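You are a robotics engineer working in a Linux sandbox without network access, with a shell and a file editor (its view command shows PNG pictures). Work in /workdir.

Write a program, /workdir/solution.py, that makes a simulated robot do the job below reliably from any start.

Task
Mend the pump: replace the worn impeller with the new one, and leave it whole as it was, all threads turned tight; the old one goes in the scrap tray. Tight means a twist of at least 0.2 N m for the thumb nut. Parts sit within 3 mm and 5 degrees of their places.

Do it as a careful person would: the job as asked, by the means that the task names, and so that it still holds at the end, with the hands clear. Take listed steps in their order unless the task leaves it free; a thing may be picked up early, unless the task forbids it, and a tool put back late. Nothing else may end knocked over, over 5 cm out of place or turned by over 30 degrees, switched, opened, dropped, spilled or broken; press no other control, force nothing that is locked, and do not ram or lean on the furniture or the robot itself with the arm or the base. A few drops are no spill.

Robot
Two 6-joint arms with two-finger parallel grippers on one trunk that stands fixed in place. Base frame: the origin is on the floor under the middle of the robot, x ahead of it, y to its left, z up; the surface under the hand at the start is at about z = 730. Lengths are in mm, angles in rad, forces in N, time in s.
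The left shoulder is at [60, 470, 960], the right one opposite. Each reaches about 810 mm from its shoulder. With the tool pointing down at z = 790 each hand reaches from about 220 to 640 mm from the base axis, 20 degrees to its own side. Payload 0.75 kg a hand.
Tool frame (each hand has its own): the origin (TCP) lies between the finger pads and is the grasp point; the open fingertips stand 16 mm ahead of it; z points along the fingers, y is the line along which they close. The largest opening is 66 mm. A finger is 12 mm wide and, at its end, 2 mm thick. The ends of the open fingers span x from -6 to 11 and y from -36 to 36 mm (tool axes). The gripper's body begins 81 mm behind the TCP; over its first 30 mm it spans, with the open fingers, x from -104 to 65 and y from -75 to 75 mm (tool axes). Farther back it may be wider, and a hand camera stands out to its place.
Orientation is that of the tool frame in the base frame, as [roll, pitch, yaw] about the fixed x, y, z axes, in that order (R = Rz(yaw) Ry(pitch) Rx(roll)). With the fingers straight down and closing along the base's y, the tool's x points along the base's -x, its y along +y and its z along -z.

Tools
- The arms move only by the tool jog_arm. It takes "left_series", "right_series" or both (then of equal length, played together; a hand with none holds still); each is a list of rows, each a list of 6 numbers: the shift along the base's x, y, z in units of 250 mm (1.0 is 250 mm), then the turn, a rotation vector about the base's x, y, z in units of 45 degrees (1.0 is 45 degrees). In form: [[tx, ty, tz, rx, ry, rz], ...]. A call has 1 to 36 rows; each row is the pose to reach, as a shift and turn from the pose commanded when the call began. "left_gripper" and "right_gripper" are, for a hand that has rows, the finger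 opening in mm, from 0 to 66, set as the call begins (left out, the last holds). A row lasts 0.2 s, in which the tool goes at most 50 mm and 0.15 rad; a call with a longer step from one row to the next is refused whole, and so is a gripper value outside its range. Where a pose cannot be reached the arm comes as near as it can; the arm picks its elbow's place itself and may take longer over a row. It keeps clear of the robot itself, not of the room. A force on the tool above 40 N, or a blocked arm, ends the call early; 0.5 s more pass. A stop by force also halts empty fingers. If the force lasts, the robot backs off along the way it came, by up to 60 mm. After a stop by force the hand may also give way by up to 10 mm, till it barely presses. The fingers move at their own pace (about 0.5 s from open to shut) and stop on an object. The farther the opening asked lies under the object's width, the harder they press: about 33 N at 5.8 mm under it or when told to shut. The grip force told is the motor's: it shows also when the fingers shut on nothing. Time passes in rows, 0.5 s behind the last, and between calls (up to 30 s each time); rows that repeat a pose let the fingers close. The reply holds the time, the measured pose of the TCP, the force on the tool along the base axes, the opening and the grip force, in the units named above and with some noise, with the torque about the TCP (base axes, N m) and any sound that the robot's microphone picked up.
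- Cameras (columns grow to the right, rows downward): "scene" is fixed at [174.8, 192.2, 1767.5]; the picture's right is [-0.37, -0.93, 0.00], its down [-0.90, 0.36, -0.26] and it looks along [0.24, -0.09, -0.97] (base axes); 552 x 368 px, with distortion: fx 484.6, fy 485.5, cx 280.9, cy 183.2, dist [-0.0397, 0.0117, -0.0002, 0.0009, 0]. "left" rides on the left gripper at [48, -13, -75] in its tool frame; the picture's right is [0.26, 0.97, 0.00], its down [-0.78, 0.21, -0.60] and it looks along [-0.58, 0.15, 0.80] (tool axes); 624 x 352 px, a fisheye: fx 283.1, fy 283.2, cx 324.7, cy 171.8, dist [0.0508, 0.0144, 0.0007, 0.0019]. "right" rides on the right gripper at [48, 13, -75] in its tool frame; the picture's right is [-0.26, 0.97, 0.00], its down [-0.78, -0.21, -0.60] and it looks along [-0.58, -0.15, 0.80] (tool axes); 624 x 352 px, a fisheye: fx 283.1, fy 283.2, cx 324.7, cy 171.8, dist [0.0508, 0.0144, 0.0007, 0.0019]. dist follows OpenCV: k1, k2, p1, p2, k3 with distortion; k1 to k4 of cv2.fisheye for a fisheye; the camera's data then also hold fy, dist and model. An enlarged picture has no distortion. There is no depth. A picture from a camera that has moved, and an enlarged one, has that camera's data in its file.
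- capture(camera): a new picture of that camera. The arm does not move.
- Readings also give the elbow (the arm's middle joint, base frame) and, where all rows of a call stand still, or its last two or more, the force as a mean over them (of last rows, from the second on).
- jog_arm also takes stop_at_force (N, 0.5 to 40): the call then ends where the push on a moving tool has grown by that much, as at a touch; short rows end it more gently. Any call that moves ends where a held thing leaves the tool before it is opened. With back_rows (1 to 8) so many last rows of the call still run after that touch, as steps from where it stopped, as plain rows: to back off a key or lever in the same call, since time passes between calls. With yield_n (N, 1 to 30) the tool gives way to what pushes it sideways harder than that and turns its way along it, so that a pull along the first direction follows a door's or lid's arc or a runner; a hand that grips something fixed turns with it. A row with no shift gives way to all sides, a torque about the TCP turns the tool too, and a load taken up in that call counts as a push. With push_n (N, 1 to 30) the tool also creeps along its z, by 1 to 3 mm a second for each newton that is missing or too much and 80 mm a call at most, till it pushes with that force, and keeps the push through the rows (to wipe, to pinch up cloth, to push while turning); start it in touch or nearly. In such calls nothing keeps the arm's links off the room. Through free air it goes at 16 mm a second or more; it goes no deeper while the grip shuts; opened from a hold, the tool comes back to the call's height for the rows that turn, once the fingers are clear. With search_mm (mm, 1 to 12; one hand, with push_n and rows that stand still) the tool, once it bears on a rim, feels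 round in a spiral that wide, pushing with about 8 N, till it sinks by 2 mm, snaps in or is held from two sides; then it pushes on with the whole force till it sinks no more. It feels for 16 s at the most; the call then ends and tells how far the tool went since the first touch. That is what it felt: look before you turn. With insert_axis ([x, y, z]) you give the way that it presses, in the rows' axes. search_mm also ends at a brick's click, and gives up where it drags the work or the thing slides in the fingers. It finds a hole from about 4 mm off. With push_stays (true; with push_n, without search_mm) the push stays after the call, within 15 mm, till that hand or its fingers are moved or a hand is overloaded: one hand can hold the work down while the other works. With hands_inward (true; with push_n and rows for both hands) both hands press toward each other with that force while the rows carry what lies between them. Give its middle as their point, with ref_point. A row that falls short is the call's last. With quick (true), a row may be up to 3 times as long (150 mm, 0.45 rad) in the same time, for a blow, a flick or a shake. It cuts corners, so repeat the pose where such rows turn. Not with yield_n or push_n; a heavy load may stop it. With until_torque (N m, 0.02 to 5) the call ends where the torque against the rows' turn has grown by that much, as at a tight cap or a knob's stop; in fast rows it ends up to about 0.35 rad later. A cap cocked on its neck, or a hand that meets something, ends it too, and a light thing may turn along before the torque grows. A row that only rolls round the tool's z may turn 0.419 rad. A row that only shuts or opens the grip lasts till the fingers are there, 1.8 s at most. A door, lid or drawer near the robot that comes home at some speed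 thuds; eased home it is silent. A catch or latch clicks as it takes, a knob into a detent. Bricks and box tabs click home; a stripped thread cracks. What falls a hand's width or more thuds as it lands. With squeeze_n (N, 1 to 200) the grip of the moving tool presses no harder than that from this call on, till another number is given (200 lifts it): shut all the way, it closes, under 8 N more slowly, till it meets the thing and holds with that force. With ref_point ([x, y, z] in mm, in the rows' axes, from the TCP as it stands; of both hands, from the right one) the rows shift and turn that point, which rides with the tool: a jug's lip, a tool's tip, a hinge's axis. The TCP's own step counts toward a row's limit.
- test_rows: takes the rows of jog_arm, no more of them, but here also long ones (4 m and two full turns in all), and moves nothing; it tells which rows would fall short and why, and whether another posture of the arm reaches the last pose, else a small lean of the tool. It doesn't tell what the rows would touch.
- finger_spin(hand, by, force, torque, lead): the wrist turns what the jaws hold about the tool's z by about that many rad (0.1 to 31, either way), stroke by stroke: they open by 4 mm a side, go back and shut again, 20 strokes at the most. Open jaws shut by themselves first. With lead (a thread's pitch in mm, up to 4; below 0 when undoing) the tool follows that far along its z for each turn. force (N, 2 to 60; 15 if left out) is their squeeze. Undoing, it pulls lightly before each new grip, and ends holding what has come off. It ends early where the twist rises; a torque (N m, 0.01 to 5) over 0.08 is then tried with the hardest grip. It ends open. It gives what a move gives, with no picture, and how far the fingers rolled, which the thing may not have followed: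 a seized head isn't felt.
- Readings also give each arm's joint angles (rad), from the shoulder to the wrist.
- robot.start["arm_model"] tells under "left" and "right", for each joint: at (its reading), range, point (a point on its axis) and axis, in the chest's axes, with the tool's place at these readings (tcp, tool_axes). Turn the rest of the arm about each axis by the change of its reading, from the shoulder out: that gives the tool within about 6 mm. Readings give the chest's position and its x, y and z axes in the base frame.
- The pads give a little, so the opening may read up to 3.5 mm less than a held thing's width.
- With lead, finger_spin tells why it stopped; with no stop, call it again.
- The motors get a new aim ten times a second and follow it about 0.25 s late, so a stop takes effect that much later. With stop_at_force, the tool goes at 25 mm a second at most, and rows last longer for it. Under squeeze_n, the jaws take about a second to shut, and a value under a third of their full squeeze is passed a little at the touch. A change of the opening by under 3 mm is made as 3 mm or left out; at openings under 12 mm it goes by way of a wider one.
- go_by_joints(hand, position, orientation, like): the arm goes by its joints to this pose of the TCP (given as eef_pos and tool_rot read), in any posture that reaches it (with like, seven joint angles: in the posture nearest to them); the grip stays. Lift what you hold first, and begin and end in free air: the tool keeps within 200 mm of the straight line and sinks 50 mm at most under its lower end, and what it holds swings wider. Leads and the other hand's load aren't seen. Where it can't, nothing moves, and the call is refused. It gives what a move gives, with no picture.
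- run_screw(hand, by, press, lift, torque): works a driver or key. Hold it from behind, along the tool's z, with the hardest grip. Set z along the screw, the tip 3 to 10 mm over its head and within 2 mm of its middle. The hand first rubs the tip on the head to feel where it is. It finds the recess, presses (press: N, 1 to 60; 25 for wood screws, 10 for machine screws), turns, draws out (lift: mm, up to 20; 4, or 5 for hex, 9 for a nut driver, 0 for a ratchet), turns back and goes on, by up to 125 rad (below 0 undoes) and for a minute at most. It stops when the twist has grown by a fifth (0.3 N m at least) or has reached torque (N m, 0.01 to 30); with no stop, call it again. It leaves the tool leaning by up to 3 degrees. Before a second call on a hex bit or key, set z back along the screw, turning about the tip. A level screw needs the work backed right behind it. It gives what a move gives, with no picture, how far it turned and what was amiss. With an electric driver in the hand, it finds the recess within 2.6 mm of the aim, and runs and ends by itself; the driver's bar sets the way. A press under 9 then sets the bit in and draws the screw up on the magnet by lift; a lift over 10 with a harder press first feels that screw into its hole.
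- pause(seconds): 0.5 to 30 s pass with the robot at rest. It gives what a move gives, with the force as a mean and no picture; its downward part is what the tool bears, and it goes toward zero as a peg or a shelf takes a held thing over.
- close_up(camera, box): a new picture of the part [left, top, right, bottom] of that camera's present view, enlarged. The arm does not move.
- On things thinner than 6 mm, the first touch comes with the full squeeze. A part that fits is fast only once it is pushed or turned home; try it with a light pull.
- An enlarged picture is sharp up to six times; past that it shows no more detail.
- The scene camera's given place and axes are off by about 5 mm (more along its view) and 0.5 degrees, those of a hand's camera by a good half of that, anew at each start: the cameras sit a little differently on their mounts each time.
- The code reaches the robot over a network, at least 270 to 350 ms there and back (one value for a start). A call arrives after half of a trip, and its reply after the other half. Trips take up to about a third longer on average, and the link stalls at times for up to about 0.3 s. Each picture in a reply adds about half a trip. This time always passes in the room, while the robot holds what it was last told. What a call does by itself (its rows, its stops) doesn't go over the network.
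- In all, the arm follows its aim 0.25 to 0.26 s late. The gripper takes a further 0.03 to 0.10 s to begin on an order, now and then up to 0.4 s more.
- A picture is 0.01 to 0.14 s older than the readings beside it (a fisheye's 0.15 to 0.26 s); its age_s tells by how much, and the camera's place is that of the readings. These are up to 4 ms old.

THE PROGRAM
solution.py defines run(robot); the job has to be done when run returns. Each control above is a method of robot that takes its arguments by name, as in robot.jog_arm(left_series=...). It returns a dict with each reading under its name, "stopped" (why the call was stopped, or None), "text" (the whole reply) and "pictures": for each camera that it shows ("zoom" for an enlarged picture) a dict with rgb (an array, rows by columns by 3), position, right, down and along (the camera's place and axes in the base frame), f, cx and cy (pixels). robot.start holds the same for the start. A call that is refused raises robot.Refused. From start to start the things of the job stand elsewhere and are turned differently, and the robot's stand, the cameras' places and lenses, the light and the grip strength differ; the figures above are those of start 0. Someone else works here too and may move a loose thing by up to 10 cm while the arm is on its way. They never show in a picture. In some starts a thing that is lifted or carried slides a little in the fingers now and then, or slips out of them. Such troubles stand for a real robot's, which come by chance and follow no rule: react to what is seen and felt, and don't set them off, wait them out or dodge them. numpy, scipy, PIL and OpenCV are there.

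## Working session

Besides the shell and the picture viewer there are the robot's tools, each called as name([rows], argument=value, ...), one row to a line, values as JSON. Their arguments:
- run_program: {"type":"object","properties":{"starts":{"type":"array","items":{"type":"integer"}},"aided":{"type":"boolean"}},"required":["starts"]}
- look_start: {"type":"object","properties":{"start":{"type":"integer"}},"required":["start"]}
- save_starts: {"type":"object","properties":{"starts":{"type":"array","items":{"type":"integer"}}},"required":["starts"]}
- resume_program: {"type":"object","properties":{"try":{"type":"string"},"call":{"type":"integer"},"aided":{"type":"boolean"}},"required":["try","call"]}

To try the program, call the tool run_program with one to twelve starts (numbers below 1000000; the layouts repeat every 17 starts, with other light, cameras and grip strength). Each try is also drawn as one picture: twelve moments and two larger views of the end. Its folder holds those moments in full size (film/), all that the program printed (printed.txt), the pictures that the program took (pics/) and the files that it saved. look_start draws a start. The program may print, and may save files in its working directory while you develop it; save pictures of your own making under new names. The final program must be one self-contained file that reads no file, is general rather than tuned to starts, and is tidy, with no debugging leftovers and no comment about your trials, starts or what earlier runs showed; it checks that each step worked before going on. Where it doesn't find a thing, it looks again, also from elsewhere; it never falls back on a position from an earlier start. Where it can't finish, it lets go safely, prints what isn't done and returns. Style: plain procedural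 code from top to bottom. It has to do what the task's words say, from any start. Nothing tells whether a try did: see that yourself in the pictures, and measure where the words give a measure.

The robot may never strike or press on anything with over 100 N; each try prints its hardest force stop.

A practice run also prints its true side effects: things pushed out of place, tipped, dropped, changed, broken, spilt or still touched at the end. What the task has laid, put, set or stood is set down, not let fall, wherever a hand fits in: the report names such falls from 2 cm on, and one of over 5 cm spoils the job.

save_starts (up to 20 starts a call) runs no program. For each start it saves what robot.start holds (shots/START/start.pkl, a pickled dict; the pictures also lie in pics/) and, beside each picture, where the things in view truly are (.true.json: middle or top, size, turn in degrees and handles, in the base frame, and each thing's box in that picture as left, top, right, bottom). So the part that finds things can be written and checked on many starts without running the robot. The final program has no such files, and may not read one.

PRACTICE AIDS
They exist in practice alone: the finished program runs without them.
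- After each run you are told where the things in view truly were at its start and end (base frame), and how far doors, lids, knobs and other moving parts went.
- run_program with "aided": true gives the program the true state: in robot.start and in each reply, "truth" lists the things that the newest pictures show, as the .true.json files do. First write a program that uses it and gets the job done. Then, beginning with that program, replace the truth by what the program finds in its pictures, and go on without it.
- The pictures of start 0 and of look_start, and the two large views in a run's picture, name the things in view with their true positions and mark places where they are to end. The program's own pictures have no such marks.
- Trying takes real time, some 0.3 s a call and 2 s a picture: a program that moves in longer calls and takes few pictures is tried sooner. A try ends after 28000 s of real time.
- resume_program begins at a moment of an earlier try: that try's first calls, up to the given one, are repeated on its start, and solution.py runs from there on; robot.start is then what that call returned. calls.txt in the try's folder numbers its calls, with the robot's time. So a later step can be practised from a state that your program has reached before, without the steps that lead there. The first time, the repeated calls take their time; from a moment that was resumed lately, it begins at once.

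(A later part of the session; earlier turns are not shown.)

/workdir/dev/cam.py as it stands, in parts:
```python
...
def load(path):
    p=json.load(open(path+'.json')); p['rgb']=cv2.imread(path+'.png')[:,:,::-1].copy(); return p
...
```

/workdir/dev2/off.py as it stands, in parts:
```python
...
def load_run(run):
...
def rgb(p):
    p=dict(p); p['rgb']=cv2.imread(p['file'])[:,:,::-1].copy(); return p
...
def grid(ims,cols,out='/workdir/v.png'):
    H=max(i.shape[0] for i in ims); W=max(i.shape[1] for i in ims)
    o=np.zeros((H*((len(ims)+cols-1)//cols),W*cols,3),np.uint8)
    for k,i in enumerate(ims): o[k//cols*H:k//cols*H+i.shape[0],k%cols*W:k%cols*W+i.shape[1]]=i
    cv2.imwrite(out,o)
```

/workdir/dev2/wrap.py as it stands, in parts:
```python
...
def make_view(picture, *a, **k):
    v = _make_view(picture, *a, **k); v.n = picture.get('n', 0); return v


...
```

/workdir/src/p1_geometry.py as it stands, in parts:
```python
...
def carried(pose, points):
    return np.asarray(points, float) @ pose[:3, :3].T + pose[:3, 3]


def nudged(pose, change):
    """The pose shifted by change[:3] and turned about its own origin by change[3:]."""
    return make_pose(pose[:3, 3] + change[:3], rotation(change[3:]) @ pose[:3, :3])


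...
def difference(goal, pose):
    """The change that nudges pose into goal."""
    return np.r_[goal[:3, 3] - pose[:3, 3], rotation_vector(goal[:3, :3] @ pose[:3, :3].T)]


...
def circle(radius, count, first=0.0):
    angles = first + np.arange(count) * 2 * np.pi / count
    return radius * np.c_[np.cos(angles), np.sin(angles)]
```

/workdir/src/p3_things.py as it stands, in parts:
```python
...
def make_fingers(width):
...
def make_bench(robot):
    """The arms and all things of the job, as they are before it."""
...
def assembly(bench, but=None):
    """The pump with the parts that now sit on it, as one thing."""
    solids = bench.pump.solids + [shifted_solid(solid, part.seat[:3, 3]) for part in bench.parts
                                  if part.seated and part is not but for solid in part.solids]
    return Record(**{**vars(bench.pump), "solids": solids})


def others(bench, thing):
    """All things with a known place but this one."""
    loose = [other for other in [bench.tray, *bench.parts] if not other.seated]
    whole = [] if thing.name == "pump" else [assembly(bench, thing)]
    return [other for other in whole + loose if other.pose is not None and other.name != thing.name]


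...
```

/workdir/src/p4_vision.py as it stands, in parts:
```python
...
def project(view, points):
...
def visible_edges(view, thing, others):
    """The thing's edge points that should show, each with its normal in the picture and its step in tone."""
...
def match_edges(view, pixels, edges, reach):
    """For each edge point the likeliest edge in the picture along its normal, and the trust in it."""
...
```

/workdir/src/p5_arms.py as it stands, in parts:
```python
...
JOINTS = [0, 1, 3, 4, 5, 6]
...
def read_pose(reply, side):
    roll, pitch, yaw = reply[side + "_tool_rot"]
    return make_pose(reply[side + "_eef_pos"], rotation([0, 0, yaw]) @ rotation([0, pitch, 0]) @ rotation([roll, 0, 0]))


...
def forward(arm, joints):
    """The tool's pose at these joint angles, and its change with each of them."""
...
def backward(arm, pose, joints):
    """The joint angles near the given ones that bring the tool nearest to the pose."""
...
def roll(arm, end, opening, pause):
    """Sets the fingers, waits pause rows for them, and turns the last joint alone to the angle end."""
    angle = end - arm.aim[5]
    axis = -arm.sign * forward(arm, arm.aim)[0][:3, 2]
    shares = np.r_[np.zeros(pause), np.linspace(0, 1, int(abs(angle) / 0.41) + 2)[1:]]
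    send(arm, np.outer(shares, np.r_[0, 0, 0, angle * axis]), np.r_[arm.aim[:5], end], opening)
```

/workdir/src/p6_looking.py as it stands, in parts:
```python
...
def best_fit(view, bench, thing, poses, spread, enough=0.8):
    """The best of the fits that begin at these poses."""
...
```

```bash
cd /workdir && f(){ cut -c1-175 | sed 's/moved //; s/share //; s/ tilt//; s/  */ /g'; }; grep -A32 "INSERT" runs/015_start1/dev.txt | sed -n '1,13p;28,48p;58,66p' | f; grep -h "TEXT\|FEEL" runs/015_start?/dev.txt; echo; grep -B12 -A2 "STOP" runs/015_start2/dev.txt | f; grep "roll" runs/015_start2/dev.txt | head -17 | f; tail -22 runs/015_start3/dev.txt | grep fit | f
```

```text
[256 580s] INSERT left
[257 583s] move left (308.1 22.6 924.0 | h -62.8 -0.1 0.1) off [-0.02 -0.17 -2.02 0.07 0.01 -0.12] F [ 2.5 -3.2 -0.5] T [0.05 0.03 0.04] w 18.2 33
[258 586s] move left (438.1 138.5 924.0 | h -43.0 0.1 -0.2) off [ 0.58 0.94 -2.32 0.34 0.33 0.19] F [-0.1 0.7 -2.4] T [ 0.05 0.1 -0.02] w 18.2 33
[259 587s] move left (438.1 138.5 892.8 | h -43.0 0.1 -0.2) off [ 1.19 -0.57 0.47 -0.01 -0.13 -0.03] F [ 0.1 1.5 -1.6] T [-0.1 -0.1 -0.02] w 18.2 32
[260 587s] fit 80 pump 0.51 n 54 (438.1 138.3 741.9 | h 0.8 0.0 0.0) [-0.35 0.04 0.19 -0. 0.01 0.3 ] [(436.0, 130.0, 802.0, -90.0, 0)]
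[260 587s] CHECK_GRASP left
[261 587s] fit 81 new impeller 0.62 n 55 (440.1 137.6 863.0 | h 81.1 -0.2 -0.0) [ 0.43 -0.14 -1.02 -0.06 -0.09 -0. ] [(431.0, 129.0, 875.0, -159.0, 0)]
[262 590s] move left (437.8 138.6 883.0 | h -43.0 0.1 -0.2) off [ 0.51 -0.1 -1.59 0.06 0.02 -0.23] F [ 3.2 -2.1 -1.5] T [ 0.09 0.1 -0.02] w 18.2 33
[266 596s] settle 4 off [ 0.2 -0.3 -0.48 0.15 0.11 0.1 ] trim [ -0.24 -10.51 16.07 3.56 -17.91 -2.11]
[267 599s] move left (437.8 138.6 874.0 | h -43.0 0.1 -0.2) off [-0.23 0.51 -3.26 0.24 0.18 0.16] F [ 2. -2.3 -3.9] T [-0.14 -0.05 0. ] w 18.2 33
[268 601s] move left (437.5 139.1 865.0 | h -43.0 0.1 -0.2) off [-0.14 0.22 -0.46 0.01 0.07 0.08] F [ 0.5 0. -4.7] T [-0.11 -0.16 -0.04] w 18.2 33
[269 603s] move left (437.5 139.1 855.0 | h -43.0 0.1 -0.2) off [ 0.05 0.26 -0.57 -0.18 -0.16 -0.26] F [ 1.1 -0.3 -5. ] T [-0.09 -0.12 0.02] w 18.2 33
[270 605s] move left (437.5 139.1 846.5 | h -43.0 0.1 -0.2) off [ 0.2 -0.01 3.23 -0.24 -0.25 -0.23] F [-1.1 1.1 -1.2] T [ 0.08 -0.03 -0.02] w 18.2 33
[281 625s] CHECK_GRASP left
[282 625s] fit 84 hub cap 0.67 n 22 (510.8 318.0 743.0 | h 11.8 -0.1 -0.0) [-0.06 0.46 0.29 -0.02 -0.01 -0. ] [(501.0, 309.0, 749.0, -79.0, 0)]
[283 627s] move left (510.7 317.5 770.3 | h -31.5 -0.0 0.2) off [ 0.44 0.11 -0.99 0.01 -0.12 0.1 ] F [ 2.2 -0.1 -0.7] T [ 0.05 0.11 -0.05] w 16.9 33
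[283 627s] INSERT left
[284 631s] move left (511.2 317.6 924.0 | h -31.4 0.1 0.2) off [ 0.42 -0.62 -1.4 -0.01 -0.06 -0.13] F [-1.2 0. -1.2] T [-0.05 -0.05 0.01] w 16.9 34
[285 634s] move left (438.4 138.3 924.0 | h -43.0 -0.1 0.1) off [-1.37 0. -0.12 0.1 0.22 0. ] F [-2.2 2.3 -2.8] T [-0.11 -0.05 -0.01] w 16.9 33
[286 636s] move left (438.4 138.3 883.8 | h -43.0 -0.1 0.1) off [ 0.59 0.26 0.47 -0.04 0.17 -0.3 ] F [ 2.7 -2.4 0.4] T [ 0.09 0.03 -0.04] w 16.9 33
[287 636s] fit 85 pump 0.64 n 140 (438.3 138.5 742.1 | h 0.5 -0.0 0.0) [-0.13 0.22 -0.01 -0.01 -0. -0.13] [(436.0, 130.0, 802.0, -90.0, 0)]
[287 636s] CHECK_GRASP left
[288 636s] fit 86 hub cap 0.88 n 22 (439.0 138.6 863.9 | h 0.0 0.0 0.2) [ 0.12 0.4 0.21 -0.15 -0.17 0. ] [(429.0, 130.0, 871.0, -90.0, 0)]
[289 639s] move left (438.2 138.5 873.8 | h -43.0 -0.1 0.1) off [-0.01 -0.21 1.06 -0.04 -0.05 -0.13] F [-0.7 0.8 -0.6] T [-0.05 -0.11 -0.02] w 16.9 33
[290 640s] settle 1 off [-0.11 -0.21 0.66 -0.04 -0.05 -0.13] trim [ -0.16 -7.56 14.74 3.58 -18.2 -0.99]
[291 643s] move left (438.2 138.5 864.8 | h -43.0 -0.1 0.1) off [-0.04 -0.2 0.08 -0.11 0.02 0.03] F [-0.1 0.4 -1.7] T [-0.11 -0.15 -0.04] w 16.9 33
[292 645s] move left (438.2 138.3 859.3 | h -43.0 -0.1 0.1) off [ 1.03 -0.87 3.47 -0.13 -0.19 0.16] F [ 0.9 -0.3 5.9] T [0.09 0. 0.02] w 16.9 33
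[293 647s] fingers 27 F [ 0.9 -0.8 0.7] T [0.07 0.03 0. ] w 26.8 0
[294 649s] move left (439.1 137.4 874.7 | h -42.8 0.1 0.0) off [ 0.71 -0.22 0.37 -0.06 -0.11 -0.17] F [-0.6 0.3 -1.2] T [-0.07 -0.09 0. ] w 26.8 0
[295 651s] move left (439.1 137.4 904.7 | h -42.8 0.1 0.0) off [ 0.62 -0.79 0.55 -0.21 0.04 0.06] F [ 2.3 -2.6 0.9] T [0.07 0.1 0. ] w 65.8 0
[296 651s] fit 87 pump 0.69 n 244 (438.3 138.3 741.8 | h 0.5 0.0 0.0) [-0.01 -0.12 -0.35 -0.01 0.03 0.03] [(436.0, 130.0, 802.0, -90.0, 0)]
[296 651s] INSTALL left cover
[296 651s] PICK left cover
[297 653s] move left (440.0 136.5 924.0 | h -42.8 0.3 -0.1) off [ 0.83 -0.5 -1.78 -0.07 -0.14 -0.18] F [ 1.4 -1.5 0. ] T [ 0.02 -0.05 -0.01] w 65.8 0
[309 674s] move left (489.6 443.6 778.3 | h -5.0 0.6 -0.0) off [-1.13 -0.01 -1.66 0.01 0.3 0.05] F [-1.7 1.1 -2.5] T [ 0.01 -0.16 -0.05] w 42.9 32
[309 674s] INSERT left
[310 677s] move left (488.4 443.6 924.0 | h -4.9 0.4 -0.0) off [-1.26 -0.9 -3.31 -0.04 0.3 -0.22] F [-2.1 0.7 -3.3] T [ 0. -0.12 -0.01] w 42.9 33
[311 681s] move left (438.5 138.3 924.0 | h -5.4 0.7 -0.0) off [ 0.51 0.59 -0.67 -0.05 0.55 0.05] F [-3.2 3.9 -3.3] T [-0.09 -0.02 0. ] w 42.9 33
[312 682s] move left (438.5 138.3 903.6 | h -5.4 0.7 -0.0) off [-0. -2.34 -1.82 -0.27 0.31 -0.06] F [ 0.5 -0.9 -2.9] T [-0.04 -0.12 0.02] w 42.9 33
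[313 682s] fit 90 pump 0.43 n 12 (439.1 138.9 741.7 | h 0.6 -0.0 0.0) [ 0.82 0.6 -0.05 -0. -0. 0.15] [(436.0, 130.0, 802.0, -90.0, 0)]
[313 682s] SEARCH left pump
[315 686s] move left (438.7 136.1 944.0 | h -5.5 0.3 -0.3) off [ 0.53 -1.35 -2.15 -0.08 0.2 -0.2 ] F [ 3.9 -3.2 -1.7] T [ 0.1 0.06 -0.02] w 42.9 32
[316 689s] move left (387.1 186.1 944.0 | h -43.0 0.0 0.0) off [ 0.26 -1.25 -2.27 0.09 -0.14 -0.26] F [ 1.7 -2.5 -3. ] T [-0.01 -0.04 0.04] w 42.9 32
[159 377s] TEXT heard: pop
[244 561s]     FEEL (2.0, 0.0) off [-0.76  0.16 -0.71 -0.03 -0.19 -0.03] F [ 0.6  0.  -3.4] T [ 0.   -0.06 -0.01] w 18.2 33
[275 622s]     FEEL (2.0, 0.0) off [-0.76 -0.3  -1.13  0.01 -0.28  0.23] F [ 5.3 -2.7  0.2] T [ 0.12  0.13 -0.04] w 16.8 33
[162 390s] TEXT heard: pop
[117 297s] TEXT stopped in row 8 (left hand): the held thing left the tool; the commanded pose is now the measured one

[103 272s] move left (527.8 321.1 924.0 | h -17.9 -0.3 0.2) off [-0.57 1.17 -0.15 0.27 0.12 -0.01] F [-1.5 0.1 -1.2] T [-0.02 -0.1 -0.02] w 65.9 0
[104 275s] move left (525.2 141.3 918.8 | h -35.4 0.0 0.0) off [ 0.15 -0.3 2.39 0. -0.01 0.02] F [-6.1 3.5 -1.9] T [-0.05 -0.1 -0.03] w 65.9 0
[105 275s] fit 29 pump 0.85 n 328 (526.3 140.9 741.9 | h -0.2 0.0 0.1) [ 1.18 -0.37 0.1 -0.05 0.02 0.19] [(535.0, 131.0, 802.0, -90.0, 0)]
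[106 277s] move left (526.3 140.9 892.9 | h -35.4 0.0 0.0) off [ 0.77 -0.05 0.9 0.1 0.12 -0.08] F [-6.1 4.6 -2.6] T [-0.12 -0.06 0. ] w 65.9 0
[107 279s] move left (526.3 140.9 876.9 | h -35.4 0.0 0.0) off [ 2.13 -1.04 0.46 -0.21 -0.38 0. ] F [ 7.4 -5.7 0.8] T [0.09 0.09 0.01] w 65.9 0
[111 285s] settle 4 off [ 1.05 -0.59 4.67 -0.05 0. -0.12] trim [ 0.14 -9.82 19.17 0.99 -21.28 0.07]
[112 286s] fingers 0 F [-0.3 0.5 -0.1] T [-0.02 0.06 0. ] w 52.5 32
[112 286s] CHECK_GRASP left
[113 286s] fit 30 strainer 0.81 n 201 (526.7 141.0 847.9 | h -0.2 -0.0 0.3) [ 0.39 -0.09 2.28 -0.29 0.08 -0.09] [(529.0, 131.0, 865.0, -90.0, 0)]
[114 289s] move left (527.5 140.3 904.3 | h -35.6 0.2 -0.2) off [ 0.17 -0. 0.16 -0.02 -0.15 -0.03] F [-2. 0.4 -1.7] T [-0.02 -0.04 0.01] w 52.5 33
[115 290s] move left (527.7 140.3 924.0 | h -35.6 0.4 -0.2) off [ 0.92 -0.13 1.68 -0.03 -0.22 0. ] F [-7.2 4.7 -2.9] T [-0.07 -0.11 0.02] w 52.5 33
[116 295s] move left (446.3 445.9 924.0 | h -35.6 0.1 -0.2) off [-1.18 0.05 -1.4 0.28 -0.46 -0.15] F [ 2.9 -0.5 0.1] T [0.05 0.04 0.04] w 52.5 33
[117 297s] STOP stopped in row 8 (left hand): the held thing left the tool; the commanded pose is now the measured one
[117 297s] TEXT stopped in row 8 (left hand): the held thing left the tool; the commanded pose is now the measured one
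[118 298s] TROUBLE in park the left arm fell short: stopped in row 8 (left hand): the held thing left the tool; the commanded pose is now the measured one
[24 55s] roll -2.850 at -2.839 32 [ -1.31 -64.15 127.36] F [ 5.4 -3.7 0.4] T [ 0.12 0.07 -0.03] w 31.8 0
[25 60s] roll 2.850 at 2.841 0 [ -2.85 -64.71 127.32] F [ 3.2 -3. -0.1] T [ 0.1 0.14 -0.05] w 25.2 33
[26 64s] roll -2.850 at -2.835 32 [ -1.69 -65.85 128.37] F [ 5.9 -6. 0.6] T [ 0.07 0.07 -0.03] w 32.2 0
[27 69s] roll 2.850 at 2.844 22 [ -2.19 -65.56 128.76] F [ 4.6 -3.1 6.3] T [ 0.04 0.27 -0.07] w 24.8 14
[28 73s] roll -2.850 at -2.844 32 [ -1.69 -64.79 127.32] F [-0.9 0.1 -0.7] T [-0.05 -0.09 0.02] w 31.8 0
[29 77s] roll 2.850 at 2.836 22 [ -2.29 -65.16 127.76] F [ 0. -0.5 -0.1] T [-0.1 -0.08 -0.02] w 24.8 16
[30 82s] roll -2.850 at -2.840 32 [ -2.55 -64.61 131.29] F [-5.9 4.8 -2. ] T [-0.08 -0.08 0.03] w 31.8 0
[31 86s] roll 2.850 at 2.834 22 [ -2.09 -65.45 130.23] F [ 5.2 -5. 7.5] T [ 0.1 0.23 -0.03] w 24.8 16
[32 90s] roll -2.850 at -2.836 32 [ -1.66 -64.65 130.91] F [ 1.5 -1.6 0.7] T [0. 0.03 0. ] w 31.8 0
[33 94s] roll 2.850 at 2.839 22 [ -2.67 -64.93 131.74] F [-1.3 1.6 -0.4] T [ 0.09 0.06 -0.07] w 24.8 17
[34 99s] roll -2.850 at -2.839 32 [ -1.19 -65.56 133.13] F [ 2.9 -1.8 0.5] T [ 0.11 0.05 -0.05] w 31.8 0
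[35 103s] roll 2.850 at 2.837 22 [ -2.38 -65.24 132.72] F [ 0.1 -0.8 -0.5] T [-0.05 0.01 -0.02] w 24.8 17
[36 107s] roll -2.850 at -2.848 32 [ -1.1 -66.21 132.64] F [ 2.8 -2.1 0.3] T [ 0.05 -0.04 0.02] w 31.8 0
[37 112s] roll 2.850 at 2.836 22 [ -1.52 -65.71 131.3 ] F [ 5.7 -7.4 5.9] T [ 0.15 0.13 -0.02] w 24.8 15
[38 116s] roll -2.850 at -2.844 32 [ -0.89 -65.09 133.35] F [ 5.1 -4.5 1.1] T [ 0.03 0.09 -0.02] w 31.4 0
[39 121s] roll 2.850 at 2.836 22 [ -2.37 -64.63 132.44] F [ 0.3 -1.1 3.8] T [ 0.14 0.21 -0.01] w 24.4 12
[40 123s] roll 0.075 at 0.084 32 [ -0.55 -65.95 139.63] F [ 0.6 -1.6 1.4] T [0.13 0.06 0. ] w 31.4 0
[6 13s] fit 1 pump 0.77 n 659 (473.8 137.7 748.9 | h -0.2 0.2 0.1) [ 0.93 1.98 6.95 -0.06 0.17 -0.19] 
[6 13s] fit 2 pump 0.76 n 657 (473.8 137.7 748.9 | h -0.2 0.2 0.1) [ 0.94 1.98 6.94 -0.07 0.16 -7.64] 
[6 13s] fit 3 pump 0.76 n 658 (473.8 137.7 749.0 | h -0.2 0.2 0.1) [ 0.93 1.97 6.96 -0.05 0.17 7.25] 
[6 13s] fit 4 pump 0.23 n 200 (475.8 138.8 744.4 | h 89.9 0.0 -0.0) [ 2.98 3.12 2.41 0. 0.04 -0.05] 
[8 13s] fit 5 scrap tray 0.57 n 133 (474.6 -29.9 747.5 | h 93.1 0.0 -0.0) [-3.63 0.46 5.49 0.02 0.02 3.06] 
[8 13s] fit 6 scrap tray 0.57 n 133 (474.6 -29.9 747.5 | h 93.1 0.0 -0.0) [-3.63 0.47 5.5 0.02 0.02 -4.38] 
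[8 13s] fit 7 scrap tray 0.56 n 129 (474.6 -29.9 747.5 | h 93.0 0.0 -0.0) [-3.62 0.44 5.48 0.02 0.02 10.46] 
[8 13s] fit 8 scrap tray 0.32 n 64 (473.9 -35.3 741.4 | h -177.1 0.0 0.0) [-4.27 -4.9 -0.56 0. 0.01 2.94] 
[10 13s] fit 9 new impeller 0.44 n 75 (624.2 -140.1 742.7 | h 0.5 0.0 -0.0) [ 8.73 -1.48 0.74 0. 0.02 0.46] [(624.0, -146.0, 752.0, -8.0, 17)]
[11 13s] fit 10 new impeller 0.08 n 14 (881.3 802.7 741.7 | h -0.0 -0.0 -0.0) [-8.47 0.68 -0.27 0. -0. -0. ] [(624.0, -146.0, 752.0, -8.0, 17)]
```

```bash
cd /workdir && cat > dev2/t8.py <<'EOF'
exec(open('/workdir/dev2/off.py').read())
run=sys.argv[1]; lo,hi=int(sys.argv[2]),int(sys.argv[3])
L=pickle.load(open(run+'/log.pkl','rb')); _,b=pickle.load(open(run+'/state_cal.pkl','rb')); arm=b.left
cmd=None
for l in L[1:]:
    kw,r=l['kw'],l['r']
    if l['name']=='go_by_joints' and kw['hand']=='left':
        cmd=read_pose({'left_eef_pos':kw['position'],'left_tool_rot':kw['orientation']},'left')
    elif l['name']=='jog_arm' and 'left_series' in kw:
        ch=np.array(kw['left_series'][-1])*([250]*3+[np.pi/4]*3); cmd=nudged(cmd,ch)
    else: continue
    T=read_pose(r,'left'); q=backward(arm,T,np.array(r['left_joint angles'])[JOINTS]); qa=backward(arm,cmd,q)
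    if lo<=l['n']<=hi or (len(sys.argv)>4 and l['n']%int(sys.argv[4])==0): print(l['n'],len(kw.get('left_series',[])),'q',q,'aim-q',((qa-q)*1e3).round(0),'cart',(difference(cmd,T)*[1,1,1,1e3,1e3,1e3]).round(1),r['left_grip_width'])
EOF
python3 dev2/t8.py runs/015_start2 20 52; python3 dev2/t8.py runs/015_start1 22 30 12
```

```text
20 6 q [0.69 0.92 0.6  0.08 1.41 0.08] aim-q [  0. -27. -13.   0.   1.   1.] cart [  2.2  -1.9  21.3 -25.1 -29.8   1.1] 65.9
22 3 q [0.68 0.92 0.66 0.08 1.35 0.08] aim-q [  1. -34.  -5.   1.  -4.   1.] cart [  2.1  -2.8  22.9 -27.5 -32.4   0.1] 31.8
23 6 q [0.68 0.93 0.72 0.09 1.28 0.08] aim-q [  1. -33.  -2.  -1.  -6.   1.] cart [  2.7  -2.9  21.3 -24.9 -31.7   0.3] 31.8
24 10 q [ 0.68  0.93  0.72  0.09  1.28 -2.84] aim-q [  2. -34.  -5.  -1.  -1. -11.] cart [  2.4  -3.   22.5 -22.5 -33.8 -12.6] 31.8
25 17 q [0.69 0.93 0.72 0.09 1.28 2.84] aim-q [ -2. -35.  -2.   2.  -8.   8.] cart [  4.   -2.4  22.6 -31.  -31.7  10.5] 25.2
26 16 q [ 0.69  0.93  0.72  0.09  1.28 -2.84] aim-q [ -1. -36.   3.   0.  -4. -15.] cart [  2.8  -1.3  21.5 -21.9 -32.1 -12.6] 32.2
27 17 q [0.69 0.92 0.72 0.09 1.28 2.84] aim-q [ -2. -31.  -5.   1.  -1.   5.] cart [  3.3  -1.6  21.1 -24.5 -27.3   6.5] 24.8
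28 16 q [ 0.69  0.92  0.73  0.08  1.27 -2.84] aim-q [ -1. -31. -10.   3.   4.  -6.] cart [  2.8  -2.4  22.6 -24.8 -28.1  -5.4] 31.8
29 17 q [0.69 0.92 0.73 0.09 1.28 2.84] aim-q [ -1. -32.  -7.   0.   0.  13.] cart [  3.4  -2.   22.1 -26.2 -27.2  13.3] 24.8
30 16 q [ 0.69  0.92  0.72  0.09  1.29 -2.84] aim-q [ -1. -29.   0.   0. -12. -10.] cart [  3.7  -2.5  18.6 -24.8 -33.8  -7.9] 31.8
31 17 q [0.69 0.92 0.72 0.09 1.28 2.83] aim-q [ -1. -31.  -1.  -1.  -6.  14.] cart [  3.2  -1.7  19.6 -24.8 -26.1  15.3] 24.8
32 16 q [ 0.69  0.92  0.72  0.08  1.28 -2.84] aim-q [ -0. -29.  -2.   2.  -6. -14.] cart [  2.8  -2.5  19.  -23.4 -30.3 -12.9] 31.8
33 17 q [0.69 0.92 0.72 0.09 1.28 2.84] aim-q [ -1. -27.  -4.  -0.  -8.  10.] cart [  3.8  -2.2  18.1 -25.3 -27.7  11.5] 24.8
34 16 q [ 0.69  0.92  0.72  0.09  1.28 -2.84] aim-q [  0. -29.   4.  -1.  -8. -11.] cart [  2.3  -1.6  16.7 -18.4 -28.2 -10.1] 31.8
35 17 q [0.69 0.92 0.72 0.09 1.28 2.84] aim-q [ -1. -25.  -3.  -1.  -7.  12.] cart [  3.5  -1.9  17.1 -23.6 -25.3  13.3] 24.8
36 16 q [ 0.69  0.92  0.72  0.08  1.27 -2.85] aim-q [ -1. -27.  -1.   1.  -0.  -2.] cart [  2.2  -1.   17.2 -18.4 -22.   -0.5] 31.8
37 17 q [0.69 0.92 0.73 0.09 1.27 2.84] aim-q [ -1. -26.  -8.  -0.   3.  13.] cart [  2.6  -1.5  18.5 -20.8 -21.   12.8] 24.8
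38 16 q [ 0.69  0.92  0.73  0.08  1.28 -2.84] aim-q [  0. -25.  -2.   1.  -3.  -6.] cart [  2.   -2.1  16.5 -19.1 -24.2  -5.4] 31.4
39 17 q [0.69 0.92 0.72 0.09 1.28 2.84] aim-q [ -0. -26.  -2.   0. -10.  12.] cart [  3.5  -2.5  17.4 -25.7 -26.8  13.3] 24.4
40 9 q [0.69 0.92 0.7  0.09 1.29 0.08] aim-q [ -0. -16.  -1.  -0.  -4.  -8.] cart [  1.7  -1.2  10.2 -11.5 -17.8  -7.4] 31.4
41 4 q [0.69 0.92 0.64 0.09 1.37 0.07] aim-q [  0. -26.  -4.  -0.  -7.   3.] cart [  2.6  -2.2  17.9 -24.  -28.3   3.2] 31.4
42 3 q [0.69 0.92 0.57 0.09 1.43 0.07] aim-q [  1. -29.  -6.  -3.  -0.   2.] cart [  1.4  -1.1  19.8 -20.3 -28.7   1.8] 65.5
44 6 q [0.69 0.91 0.68 0.08 1.34 0.08] aim-q [  1. -28. -11.   1.   3.   1.] cart [  1.8  -2.4  20.8 -23.2 -26.8   0.3] 38.5
45 5 q [0.69 0.91 0.72 0.08 1.29 0.08] aim-q [  0. -33.  -2.   0.  -3.   2.] cart [  2.3  -2.2  21.1 -24.2 -28.5   1.7] 38.5
46 3 q [0.69 0.92 0.72 0.09 1.29 0.07] aim-q [  0. -33.  -2.  -1.  -4.   4.] cart [  2.7  -2.   21.3 -24.  -29.9   3.9] 24.4
48 5 q [0.69 0.91 0.69 0.08 1.33 0.08] aim-q [  0. -32.  -4.   2.  -4.   1.] cart [  2.3  -2.5  21.1 -26.7 -29.    1.3] 24.4
49 6 q [0.69 0.94 0.54 0.08 1.46 0.08] aim-q [  1. -41.  -8.   1.   1.   1.] cart [  1.3  -1.9  28.1 -31.9 -36.4   0.4] 24.4
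50 17 q [ 0.32  0.18  1.81  0.13  0.94 -0.17] aim-q [  1. -22.  -4.   1.   1.   4.] cart [  1.3  -1.2  10.6  -9.4 -22.9   2.8] 24.4
51 8 q [ 0.33  0.42  1.96  0.16  0.56 -0.2 ] aim-q [ -1. -19.  -9.  -2.  -1.   2.] cart [  6.6  -1.7  10.4  -8.4 -27.    1.9] 24.4
22 3 q [ 0.85  0.77  0.95 -0.03  1.4   0.03] aim-q [ -0. -32.  -3.  -1.   2.  -1.] cart [  1.7  -1.5  18.6 -24.3 -22.5  -0.6] 32.0
23 6 q [ 0.85  0.78  1.   -0.04  1.34  0.03] aim-q [ -1. -31. -10.   2.   5.  -2.] cart [  2.8  -3.   20.3 -28.3 -22.3  -0.5] 32.0
24 3 q [ 0.85  0.78  1.   -0.04  1.35  0.03] aim-q [ -0. -29. -14.   1.   6.  -1.] cart [  3.1  -3.7  20.1 -28.5 -23.7  -0.6] 32.0
25 3 q [ 0.85  0.78  0.99 -0.04  1.35  0.03] aim-q [ -1. -28.  -9.   1.   3.  -1.] cart [  2.8  -3.1  18.5 -27.2 -22.3  -0.2] 32.0
26 10 q [ 0.85  0.78  0.99 -0.03  1.36 -2.84] aim-q [ -0. -28.  -3.  -1.  -5.  -7.] cart [  2.8  -2.9  16.6 -26.5 -24.5  -7. ] 32.0
27 17 q [ 0.85  0.78  0.99 -0.03  1.35  2.84] aim-q [ -1. -25.  -7.  -1.   2.   9.] cart [  2.6  -2.3  16.2 -22.9 -20.7   9.1] 24.7
28 16 q [ 0.85  0.78  0.99 -0.04  1.35 -2.84] aim-q [ -0. -25.  -3.   0.  -2.  -7.] cart [  2.1  -2.2  14.8 -22.  -19.3  -7. ] 31.7
29 17 q [ 0.85  0.78  0.99 -0.03  1.35  2.84] aim-q [ -1. -24.  -4.   0.  -0.  14.] cart [  2.4  -1.9  14.4 -22.2 -18.1  15. ] 25.2
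30 16 q [ 0.85  0.78  0.99 -0.04  1.35 -2.84] aim-q [ -0. -25.  -2.   1.  -3. -14.] cart [  2.   -2.4  14.7 -22.9 -19.1 -14. ] 32.0
36 16 q [ 0.85  0.78  0.98 -0.03  1.35 -2.84] aim-q [  0. -28.   2.  -1.  -3.  -5.] cart [  1.6  -1.7  14.9 -21.2 -19.9  -4.9] 32.5
48 3 q [ 0.85  0.78  0.97 -0.04  1.38  0.03] aim-q [  1. -28.  -4.   0.  -2.   2.] cart [  1.7  -3.1  16.6 -25.7 -22.    0.9] 39.0
60 5 q [ 0.51  0.4   2.16 -0.03  0.57  0.42] aim-q [ -0. -14.  -2.  -2.  -7.   4.] cart [  4.5  -2.2   5.2 -10.6 -20.7   2. ] 24.2
72 3 q [ 0.66  0.47  1.55 -0.04  1.1   0.03] aim-q [  0. -23.  -7.   2.   4.   1.] cart [  2.4  -2.5  12.6 -17.2 -19.9   1.1] 32.0
84 16 q [ 0.66  0.46  1.56 -0.04  1.09 -2.84] aim-q [ -1. -24.  -5.   1.   1.  -9.] cart [  2.8  -1.7  12.3 -17.  -20.9  -6.8] 32.0
96 3 q [ 0.66  0.46  1.54 -0.04  1.13  0.03] aim-q [  2. -22.  -8.  -0.   1.   5.] cart [  2.8  -3.3  12.5 -18.4 -23.8   3.4] 38.5
108 3 q [ 0.43  0.53  1.88 -0.03  0.71  0.23] aim-q [ -1. -17.  -1.   1.  -2.   1.] cart [  3.9  -1.7   7.3  -9.4 -18.7   2.4] 39.0
120 7 q [ 0.77  0.58  1.27 -0.04  1.28  0.03] aim-q [  0. -23. -12.   2.  -1.  -1.] cart [  2.9  -3.6  15.1 -26.  -24.   -0.7] 51.2
132 9 q [ 0.15 -0.13  2.19 -0.05  1.06 -0.57] aim-q [  2. -10.  -7.  -2.  -5.  -1.] cart [  3.5  -0.7   4.7  -1.1 -21.4  -4. ] 66.0
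144 15 q [ 0.1   0.28  1.68 -0.03  1.17 -0.64] aim-q [  2. -26.  -7.  -3.  -5.   6.] cart [  4.   -0.7  13.   -1.6 -38.1   2.6] 42.1
168 6 q [ 0.37  0.69  1.57 -0.04  0.86 -0.17] aim-q [ -0. -18.  -5.  -1.  -2.   1.] cart [  5.3  -1.9   9.5  -8.3 -22.6   0.6] 16.9
180 3 q [ 0.77  0.64  1.34 -0.03  1.16  0.03] aim-q [  0. -25.  -1.   1.  -8.   0.] cart [  3.   -3.4  13.2 -24.8 -23.9   0.2] 19.5
192 6 q [ 1.11  0.75  1.25 -0.04  1.13  0.03] aim-q [  0. -25.  -8.   3.  -1.   0.] cart [  2.1  -6.1  15.4 -32.4 -12.4   1.1] 66.0
252 5 q [ 1.11  0.81  1.3  -0.04  1.01  0.03] aim-q [ -1. -25.  -5.   1.  -3.  -2.] cart [  3.4  -6.1  14.5 -30.1 -14.1  -1.1] 33.0
264 3 q [ 0.77  0.59  1.31 -0.04  1.23  0.03] aim-q [  1. -30.  -3.   3.  -1.  -1.] cart [  1.7  -2.9  15.9 -25.5 -22.4  -0.3] 18.2
276 10 q [ 0.37  0.43  1.42 -0.04  1.27 -0.17] aim-q [  2. -26.  -2.  -1.  -8.   5.] cart [  2.3  -1.6  12.6 -12.3 -32.8   3.4] 66.0
312 3 q [ 0.77  0.57  1.28 -0.04  1.27  0.69] aim-q [ -2. -36.   1.  -0.  -5.  -3.] cart [  2.5  -0.9  17.8 -27.  -28.3  -1.2] 42.9
336 22 q [-0.42 -0.22  1.98 -0.04  1.37  0.04] aim-q [ -2. -17.  -4.   0.  -7.  -3.] cart [  1.1   1.2   6.2  11.3 -25.7  -0.5] 42.9
348 27 q [ 0.64  0.41  1.4  -0.05  1.31 -1.09] aim-q [  2. -30.  -5.   0.  -3.   1.] cart [  1.1  -2.1  15.7 -23.1 -30.3  -1. ] 42.9
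360 16 q [ 0.89  0.41  1.4  -0.03  1.32  1.15] aim-q [ -1. -28.  -8.   0.  -3.  -2.] cart [  2.3  -2.   15.5 -30.2 -24.3  -1.2] 42.9
372 11 q [ 0.77  0.29  1.57 -0.04  1.26  0.03] aim-q [ -1. -25.  -6.  -1.  -1.  -1.] cart [  1.8  -1.1  12.5 -21.6 -23.1  -0.3] 42.9
```

```bash
cd /workdir && f(){ cut -c1-175 | sed 's/moved //; s/share //; s/ tilt//; s/  */ /g'; }; for s in 0 1 2; do grep -B2 "roll [-]*0\.[0-9]* at" runs/015_start$s/dev.txt | f; done; python3 - <<'EOF'
exec(open('/workdir/dev2/off.py').read())
np.set_printoptions(precision=4)
_,b=pickle.load(open('runs/015_start2/state_cal.pkl','rb')); arm=b.left
T,J=forward(arm,np.array([.69,.92,.72,.09,1.28,2.85])); print(J[:,5],T[:3,2])
L=pickle.load(open('runs/015_start2/log.pkl','rb'))
for n in (38,39,40): print(L[n]['r']['text'][:520].replace('\n',' | '))
EOF
```

```text
[38 114s] roll -2.850 at -2.840 32 [ 1.16 -66.14 133.38] F [ 0.7 -1.1 0.2] T [ 0.12 0.11 -0.05] w 32.3 0
[39 119s] roll 2.850 at 2.836 22 [ 1.06 -66.74 133.38] F [ 1.3 -2.2 0.9] T [0.13 0.14 0.02] w 25.1 16
[40 122s] roll 0.036 at 0.048 32 [ -0.04 -65.75 133.3 ] F [-3.2 3.4 -0.5] T [-0.07 0.03 0. ] w 32.0 0
--
[82 234s] roll -2.850 at -2.837 32 [ 0.83 64.61 129.79] F [ 3.7 -1.4 1.5] T [ 0.05 0.09 -0.03] w 31.7 0
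[83 238s] roll 2.850 at 2.835 22 [ 1.12 64.59 130.38] F [ 2.7 -2. 1.6] T [0.08 0.14 0.02] w 24.8 16
[84 241s] roll 0.036 at 0.051 32 [ -0.78 67.29 130.91] F [-4.3 2.9 -1.7] T [-0.06 -0.11 -0.02] w 32.0 0
[40 122s] roll -2.850 at -2.845 32 [ 1.12 -66.53 131.95] F [ 1.1 -1.7 0. ] T [-0.02 -0.05 0.03] w 31.7 0
[41 127s] roll 2.850 at 2.835 22 [ 1.11 -66.74 133.46] F [ 2.4 -3.2 0.6] T [0.06 0.09 0.01] w 25.2 19
[42 130s] roll 0.030 at 0.039 32 [ 0.78 -65.95 133.97] F [-0.7 2. -0.4] T [0.02 0.1 0.03] w 32.0 0
--
[88 250s] roll -2.850 at -2.834 32 [ 0.73 64.83 129.98] F [ 3.7 -3.2 -0.5] T [0.04 0.12 0.01] w 31.5 0
[89 254s] roll 2.850 at 2.840 22 [ 0.24 65.24 130.14] F [ 1.4 -1.1 -1.6] T [0. 0.02 0. ] w 24.4 16
[90 257s] roll 0.030 at 0.042 32 [ -1.36 66.3 133.26] F [-4.4 2.5 -0.8] T [-0.06 -0.13 -0.04] w 31.5 0
[38 116s] roll -2.850 at -2.844 32 [ -0.89 -65.09 133.35] F [ 5.1 -4.5 1.1] T [ 0.03 0.09 -0.02] w 31.4 0
[39 121s] roll 2.850 at 2.836 22 [ -2.37 -64.63 132.44] F [ 0.3 -1.1 3.8] T [ 0.14 0.21 -0.01] w 24.4 12
[40 123s] roll 0.075 at 0.084 32 [ -0.55 -65.95 139.63] F [ 0.6 -1.6 1.4] T [0.13 0.06 0. ] w 31.4 0
--
[80 230s] roll -2.850 at -2.832 32 [ 2.33 65.35 131.73] F [ 4.6 -3.5 1.4] T [0.09 0.06 0. ] w 31.8 0
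[81 235s] roll 2.850 at 2.839 22 [ 1.63 63.88 131.74] F [ 6.7 -4.4 3.1] T [0.03 0.13 0.01] w 24.8 15
[82 238s] roll 0.075 at 0.084 32 [ 0.47 66.59 134.27] F [-5.7 4.5 -1. ] T [-0.03 -0.11 0.05] w 31.8 0
[-0.0562 -0.0978  0.0141 -0.115   0.2065  0.9717] [ 0.1145 -0.2059 -0.9719]
t: 116.3 | left_eef_pos: [528.2, 66.3, 880.1] | left_tool_rot: [2.993, -0.188, -0.358] | left_ft_force: [5.1, -4.5, 1.1] | left_torque: [0.03, 0.09, -0.02] | left_grip_width: 31.4 | left_grip_force: 0.1 | left_joint angles: [0.686, 0.916, 0.0, 0.726, 0.084, 1.274, -2.843] | left_elbow: [272.1, 295.9, 1094.9] | right_eef_pos: [329.9, -600.1, 1011.8] | right_tool_rot: [3.14, 0.005, 2.695] | right_ft_force: [1.4, -0.2, 0.1] | right_torque: [-0.01, 0.02, -0.01] | right_grip_width: 65.9 | right_grip_force: 0.1 | right_joint angles: [-0.45, -0.183, 0
t: 120.7 | left_eef_pos: [526.7, 66.7, 879.2] | left_tool_rot: [3.122, -0.232, -0.972] | left_ft_force: [0.3, -1.1, 3.8] | left_torque: [0.14, 0.21, -0.01] | left_grip_width: 24.4 | left_grip_force: 12.5 | left_joint angles: [0.686, 0.916, 0.0, 0.726, 0.087, 1.281, 2.836] | left_elbow: [272.1, 295.9, 1094.9] | right_eef_pos: [329.9, -600.1, 1011.8] | right_tool_rot: [3.14, 0.005, 2.695] | right_ft_force: [-0.1, -0.1, 0.6] | right_torque: [-0.01, 0.01, -0.02] | right_grip_width: 65.9 | right_grip_force: 0.0 | right_joint angles: [-0.45, -0.183, 
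t: 123.3 | left_eef_pos: [528.5, 65.4, 886.4] | left_tool_rot: [-3.035, 0.218, 2.566] | left_ft_force: [0.6, -1.6, 1.4] | left_torque: [0.13, 0.06, 0.0] | left_grip_width: 31.4 | left_grip_force: 0.0 | left_joint angles: [0.686, 0.916, 0.0, 0.705, 0.086, 1.293, 0.084] | left_elbow: [272.1, 295.9, 1094.9] | right_eef_pos: [329.9, -600.1, 1011.8] | right_tool_rot: [3.14, 0.005, 2.695] | right_ft_force: [-0.1, 0.1, -0.1] | right_torque: [0.02, -0.03, 0.02] | right_grip_width: 65.9 | right_grip_force: 0.0 | right_joint angles: [-0.45, -0.183, 0.0, 
```

```bash
cd /workdir && python3 - <<'EOF'
p='/workdir/src/p5_arms.py'; s=open(p).read()
s=s.replace("axis = -arm.sign * forward(arm, arm.aim)[0][:3, 2]","axis = forward(arm, arm.aim)[1][3:, 5]")
open(p,'w').write(s)
EOF
cat >> dev2/off.py <<'EOF'
class _R:
    start=pickle.load(open('/workdir/shots/0/start.pkl','rb'))
_runs={}
def records(run):
    if run not in _runs: _runs[run]=({p['n']:p for p in load_run(run).values()},pickle.load(open(run+'/fits.pkl','rb')))
    return _runs[run][1]
def rebuild(run,f):
    records(run); p=rgb(_runs[run][0][f['n']]); b=make_bench(_R)
    for t in [b.pump,b.tray,*b.parts]:
        t.pose,t.seated,seat=f['state'][t.name]
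        if hasattr(t,'seat'): t.seat=seat
    hid=[]
    for T in f['fingers']:
        g=make_fingers(f['widths'][p['camera']=='right']); g.pose=T; hid.append(g)
    v=make_view(p,f['view'],hid); v.camera=p['camera']; v.file=p['file']
    t=assembly(b) if f['name']=='pump' else [t for t in [b.tray,*b.parts] if t.name==f['name']][0]
    return v,b,Record(**{**vars(t),'pose':f['pose']})
def overlay(view,thing,oth,k=None,crop=True,label=''):
    k=k or (2 if view.grain==1 else 1)
    im=cv2.resize((255*(np.clip(view.image,0,255)/255)**.75).astype(np.uint8),None,fx=k,fy=k,interpolation=cv2.INTER_CUBIC)
    e=visible_edges(view,thing,oth)
    if len(e.points):
        uv=project(view,carried(thing.pose,e.points)); tg,w=match_edges(view,uv,e,2)
        for u,t,n,ww in zip(uv,tg,e.normals,w):
            good=ww>0 and abs((t-u)@n)<view.grain
            cv2.circle(im,tuple(np.round(((u+.5)*k-.5)*16).astype(int).tolist()),24,(0,255,0) if good else (255,0,0),-1,cv2.LINE_AA,4)
        if crop:
            lo=np.maximum(uv.min(0)*k-30,0).astype(int); hi=(uv.max(0)*k+30).astype(int); im=im[lo[1]:hi[1],lo[0]:hi[0]]
            s=460/max(im.shape[:2]); im=cv2.resize(im,None,fx=s,fy=s,interpolation=cv2.INTER_AREA if s<1 else cv2.INTER_CUBIC)
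    im=im[:,:,::-1].copy(); cv2.putText(im,label,(3,14),cv2.FONT_HERSHEY_SIMPLEX,.45,(0,255,255),1); return im
def refit(run,f,draw=False,spread=None):
    v,b,t=rebuild(run,f); oth=[b.ground,*others(b,t)]
    r=best_fit(v,b,t,[t.pose],spread or f['spread'])
    r.moved=difference(r.pose,t.pose)*[1,1,1,57.3,57.3,57.3] if hasattr(r,'pose') else np.zeros(6)
    if draw: r.im=overlay(v,Record(**{**vars(t),'pose':getattr(r,'pose',t.pose)}),oth,label='%s #%d %.2f n%d'%(run[5:],f['k'],r.share,r.count))
    return r
EOF
cat > dev2/ov.py <<'EOF'
exec(open('/workdir/dev2/off.py').read())
# usage: ov.py run:k,k run:k ...
ims=[]
for a in sys.argv[1:]:
    run,ks=a.split(':'); run='runs/'+run
    for k in ks.split(','):
        f=[f for f in records(run) if f['k']==int(k)][0]; r=refit(run,f,True); ims.append(r.im); print(run,k,f['name'],'%.2f'%r.share,r.count,r.moved)
grid(ims,4)
EOF
python3 dev2/ov.py 015_start1:23,24,25,30,5,72,41,42,80,81,86,87
```

```text
runs/015_start1 23 right thumb nut 0.50 18 [ 0.14  0.15  0.42 -0.07  0.01 -0.  ]
runs/015_start1 24 right thumb nut 0.40 22 [-0.49  0.13  0.92  0.04 -0.04  0.  ]
runs/015_start1 25 right thumb nut 0.58 52 [-0.03  0.06  1.4  -0.01  0.   -0.  ]
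runs/015_start1 30 left thumb nut 0.55 49 [-0.35  0.1   1.84 -0.    0.    0.02]
runs/015_start1 5 scrap tray 0.58 134 [-6.61 -0.38  2.67 -0.03  0.04  0.14]
runs/015_start1 72 scrap tray 0.53 44 [ 0.79 -1.18  0.12 -0.   -0.    0.17]
runs/015_start1 41 hub cap 0.55 18 [ 0.25  0.29  0.03 -0.09 -0.07 -0.  ]
runs/015_start1 42 hub cap 0.70 50 [ 0.05  0.69  0.77 -0.   -0.   -0.  ]
runs/015_start1 80 pump 0.51 54 [-0.35  0.04  0.19 -0.    0.01  0.3 ]
runs/015_start1 81 new impeller 0.62 55 [ 0.43 -0.14 -1.02 -0.06 -0.09 -0.  ]
runs/015_start1 86 hub cap 0.88 22 [ 0.12  0.4   0.21 -0.15 -0.17  0.  ]
runs/015_start1 87 pump 0.69 244 [-0.01 -0.12 -0.35 -0.01  0.03  0.03]
```

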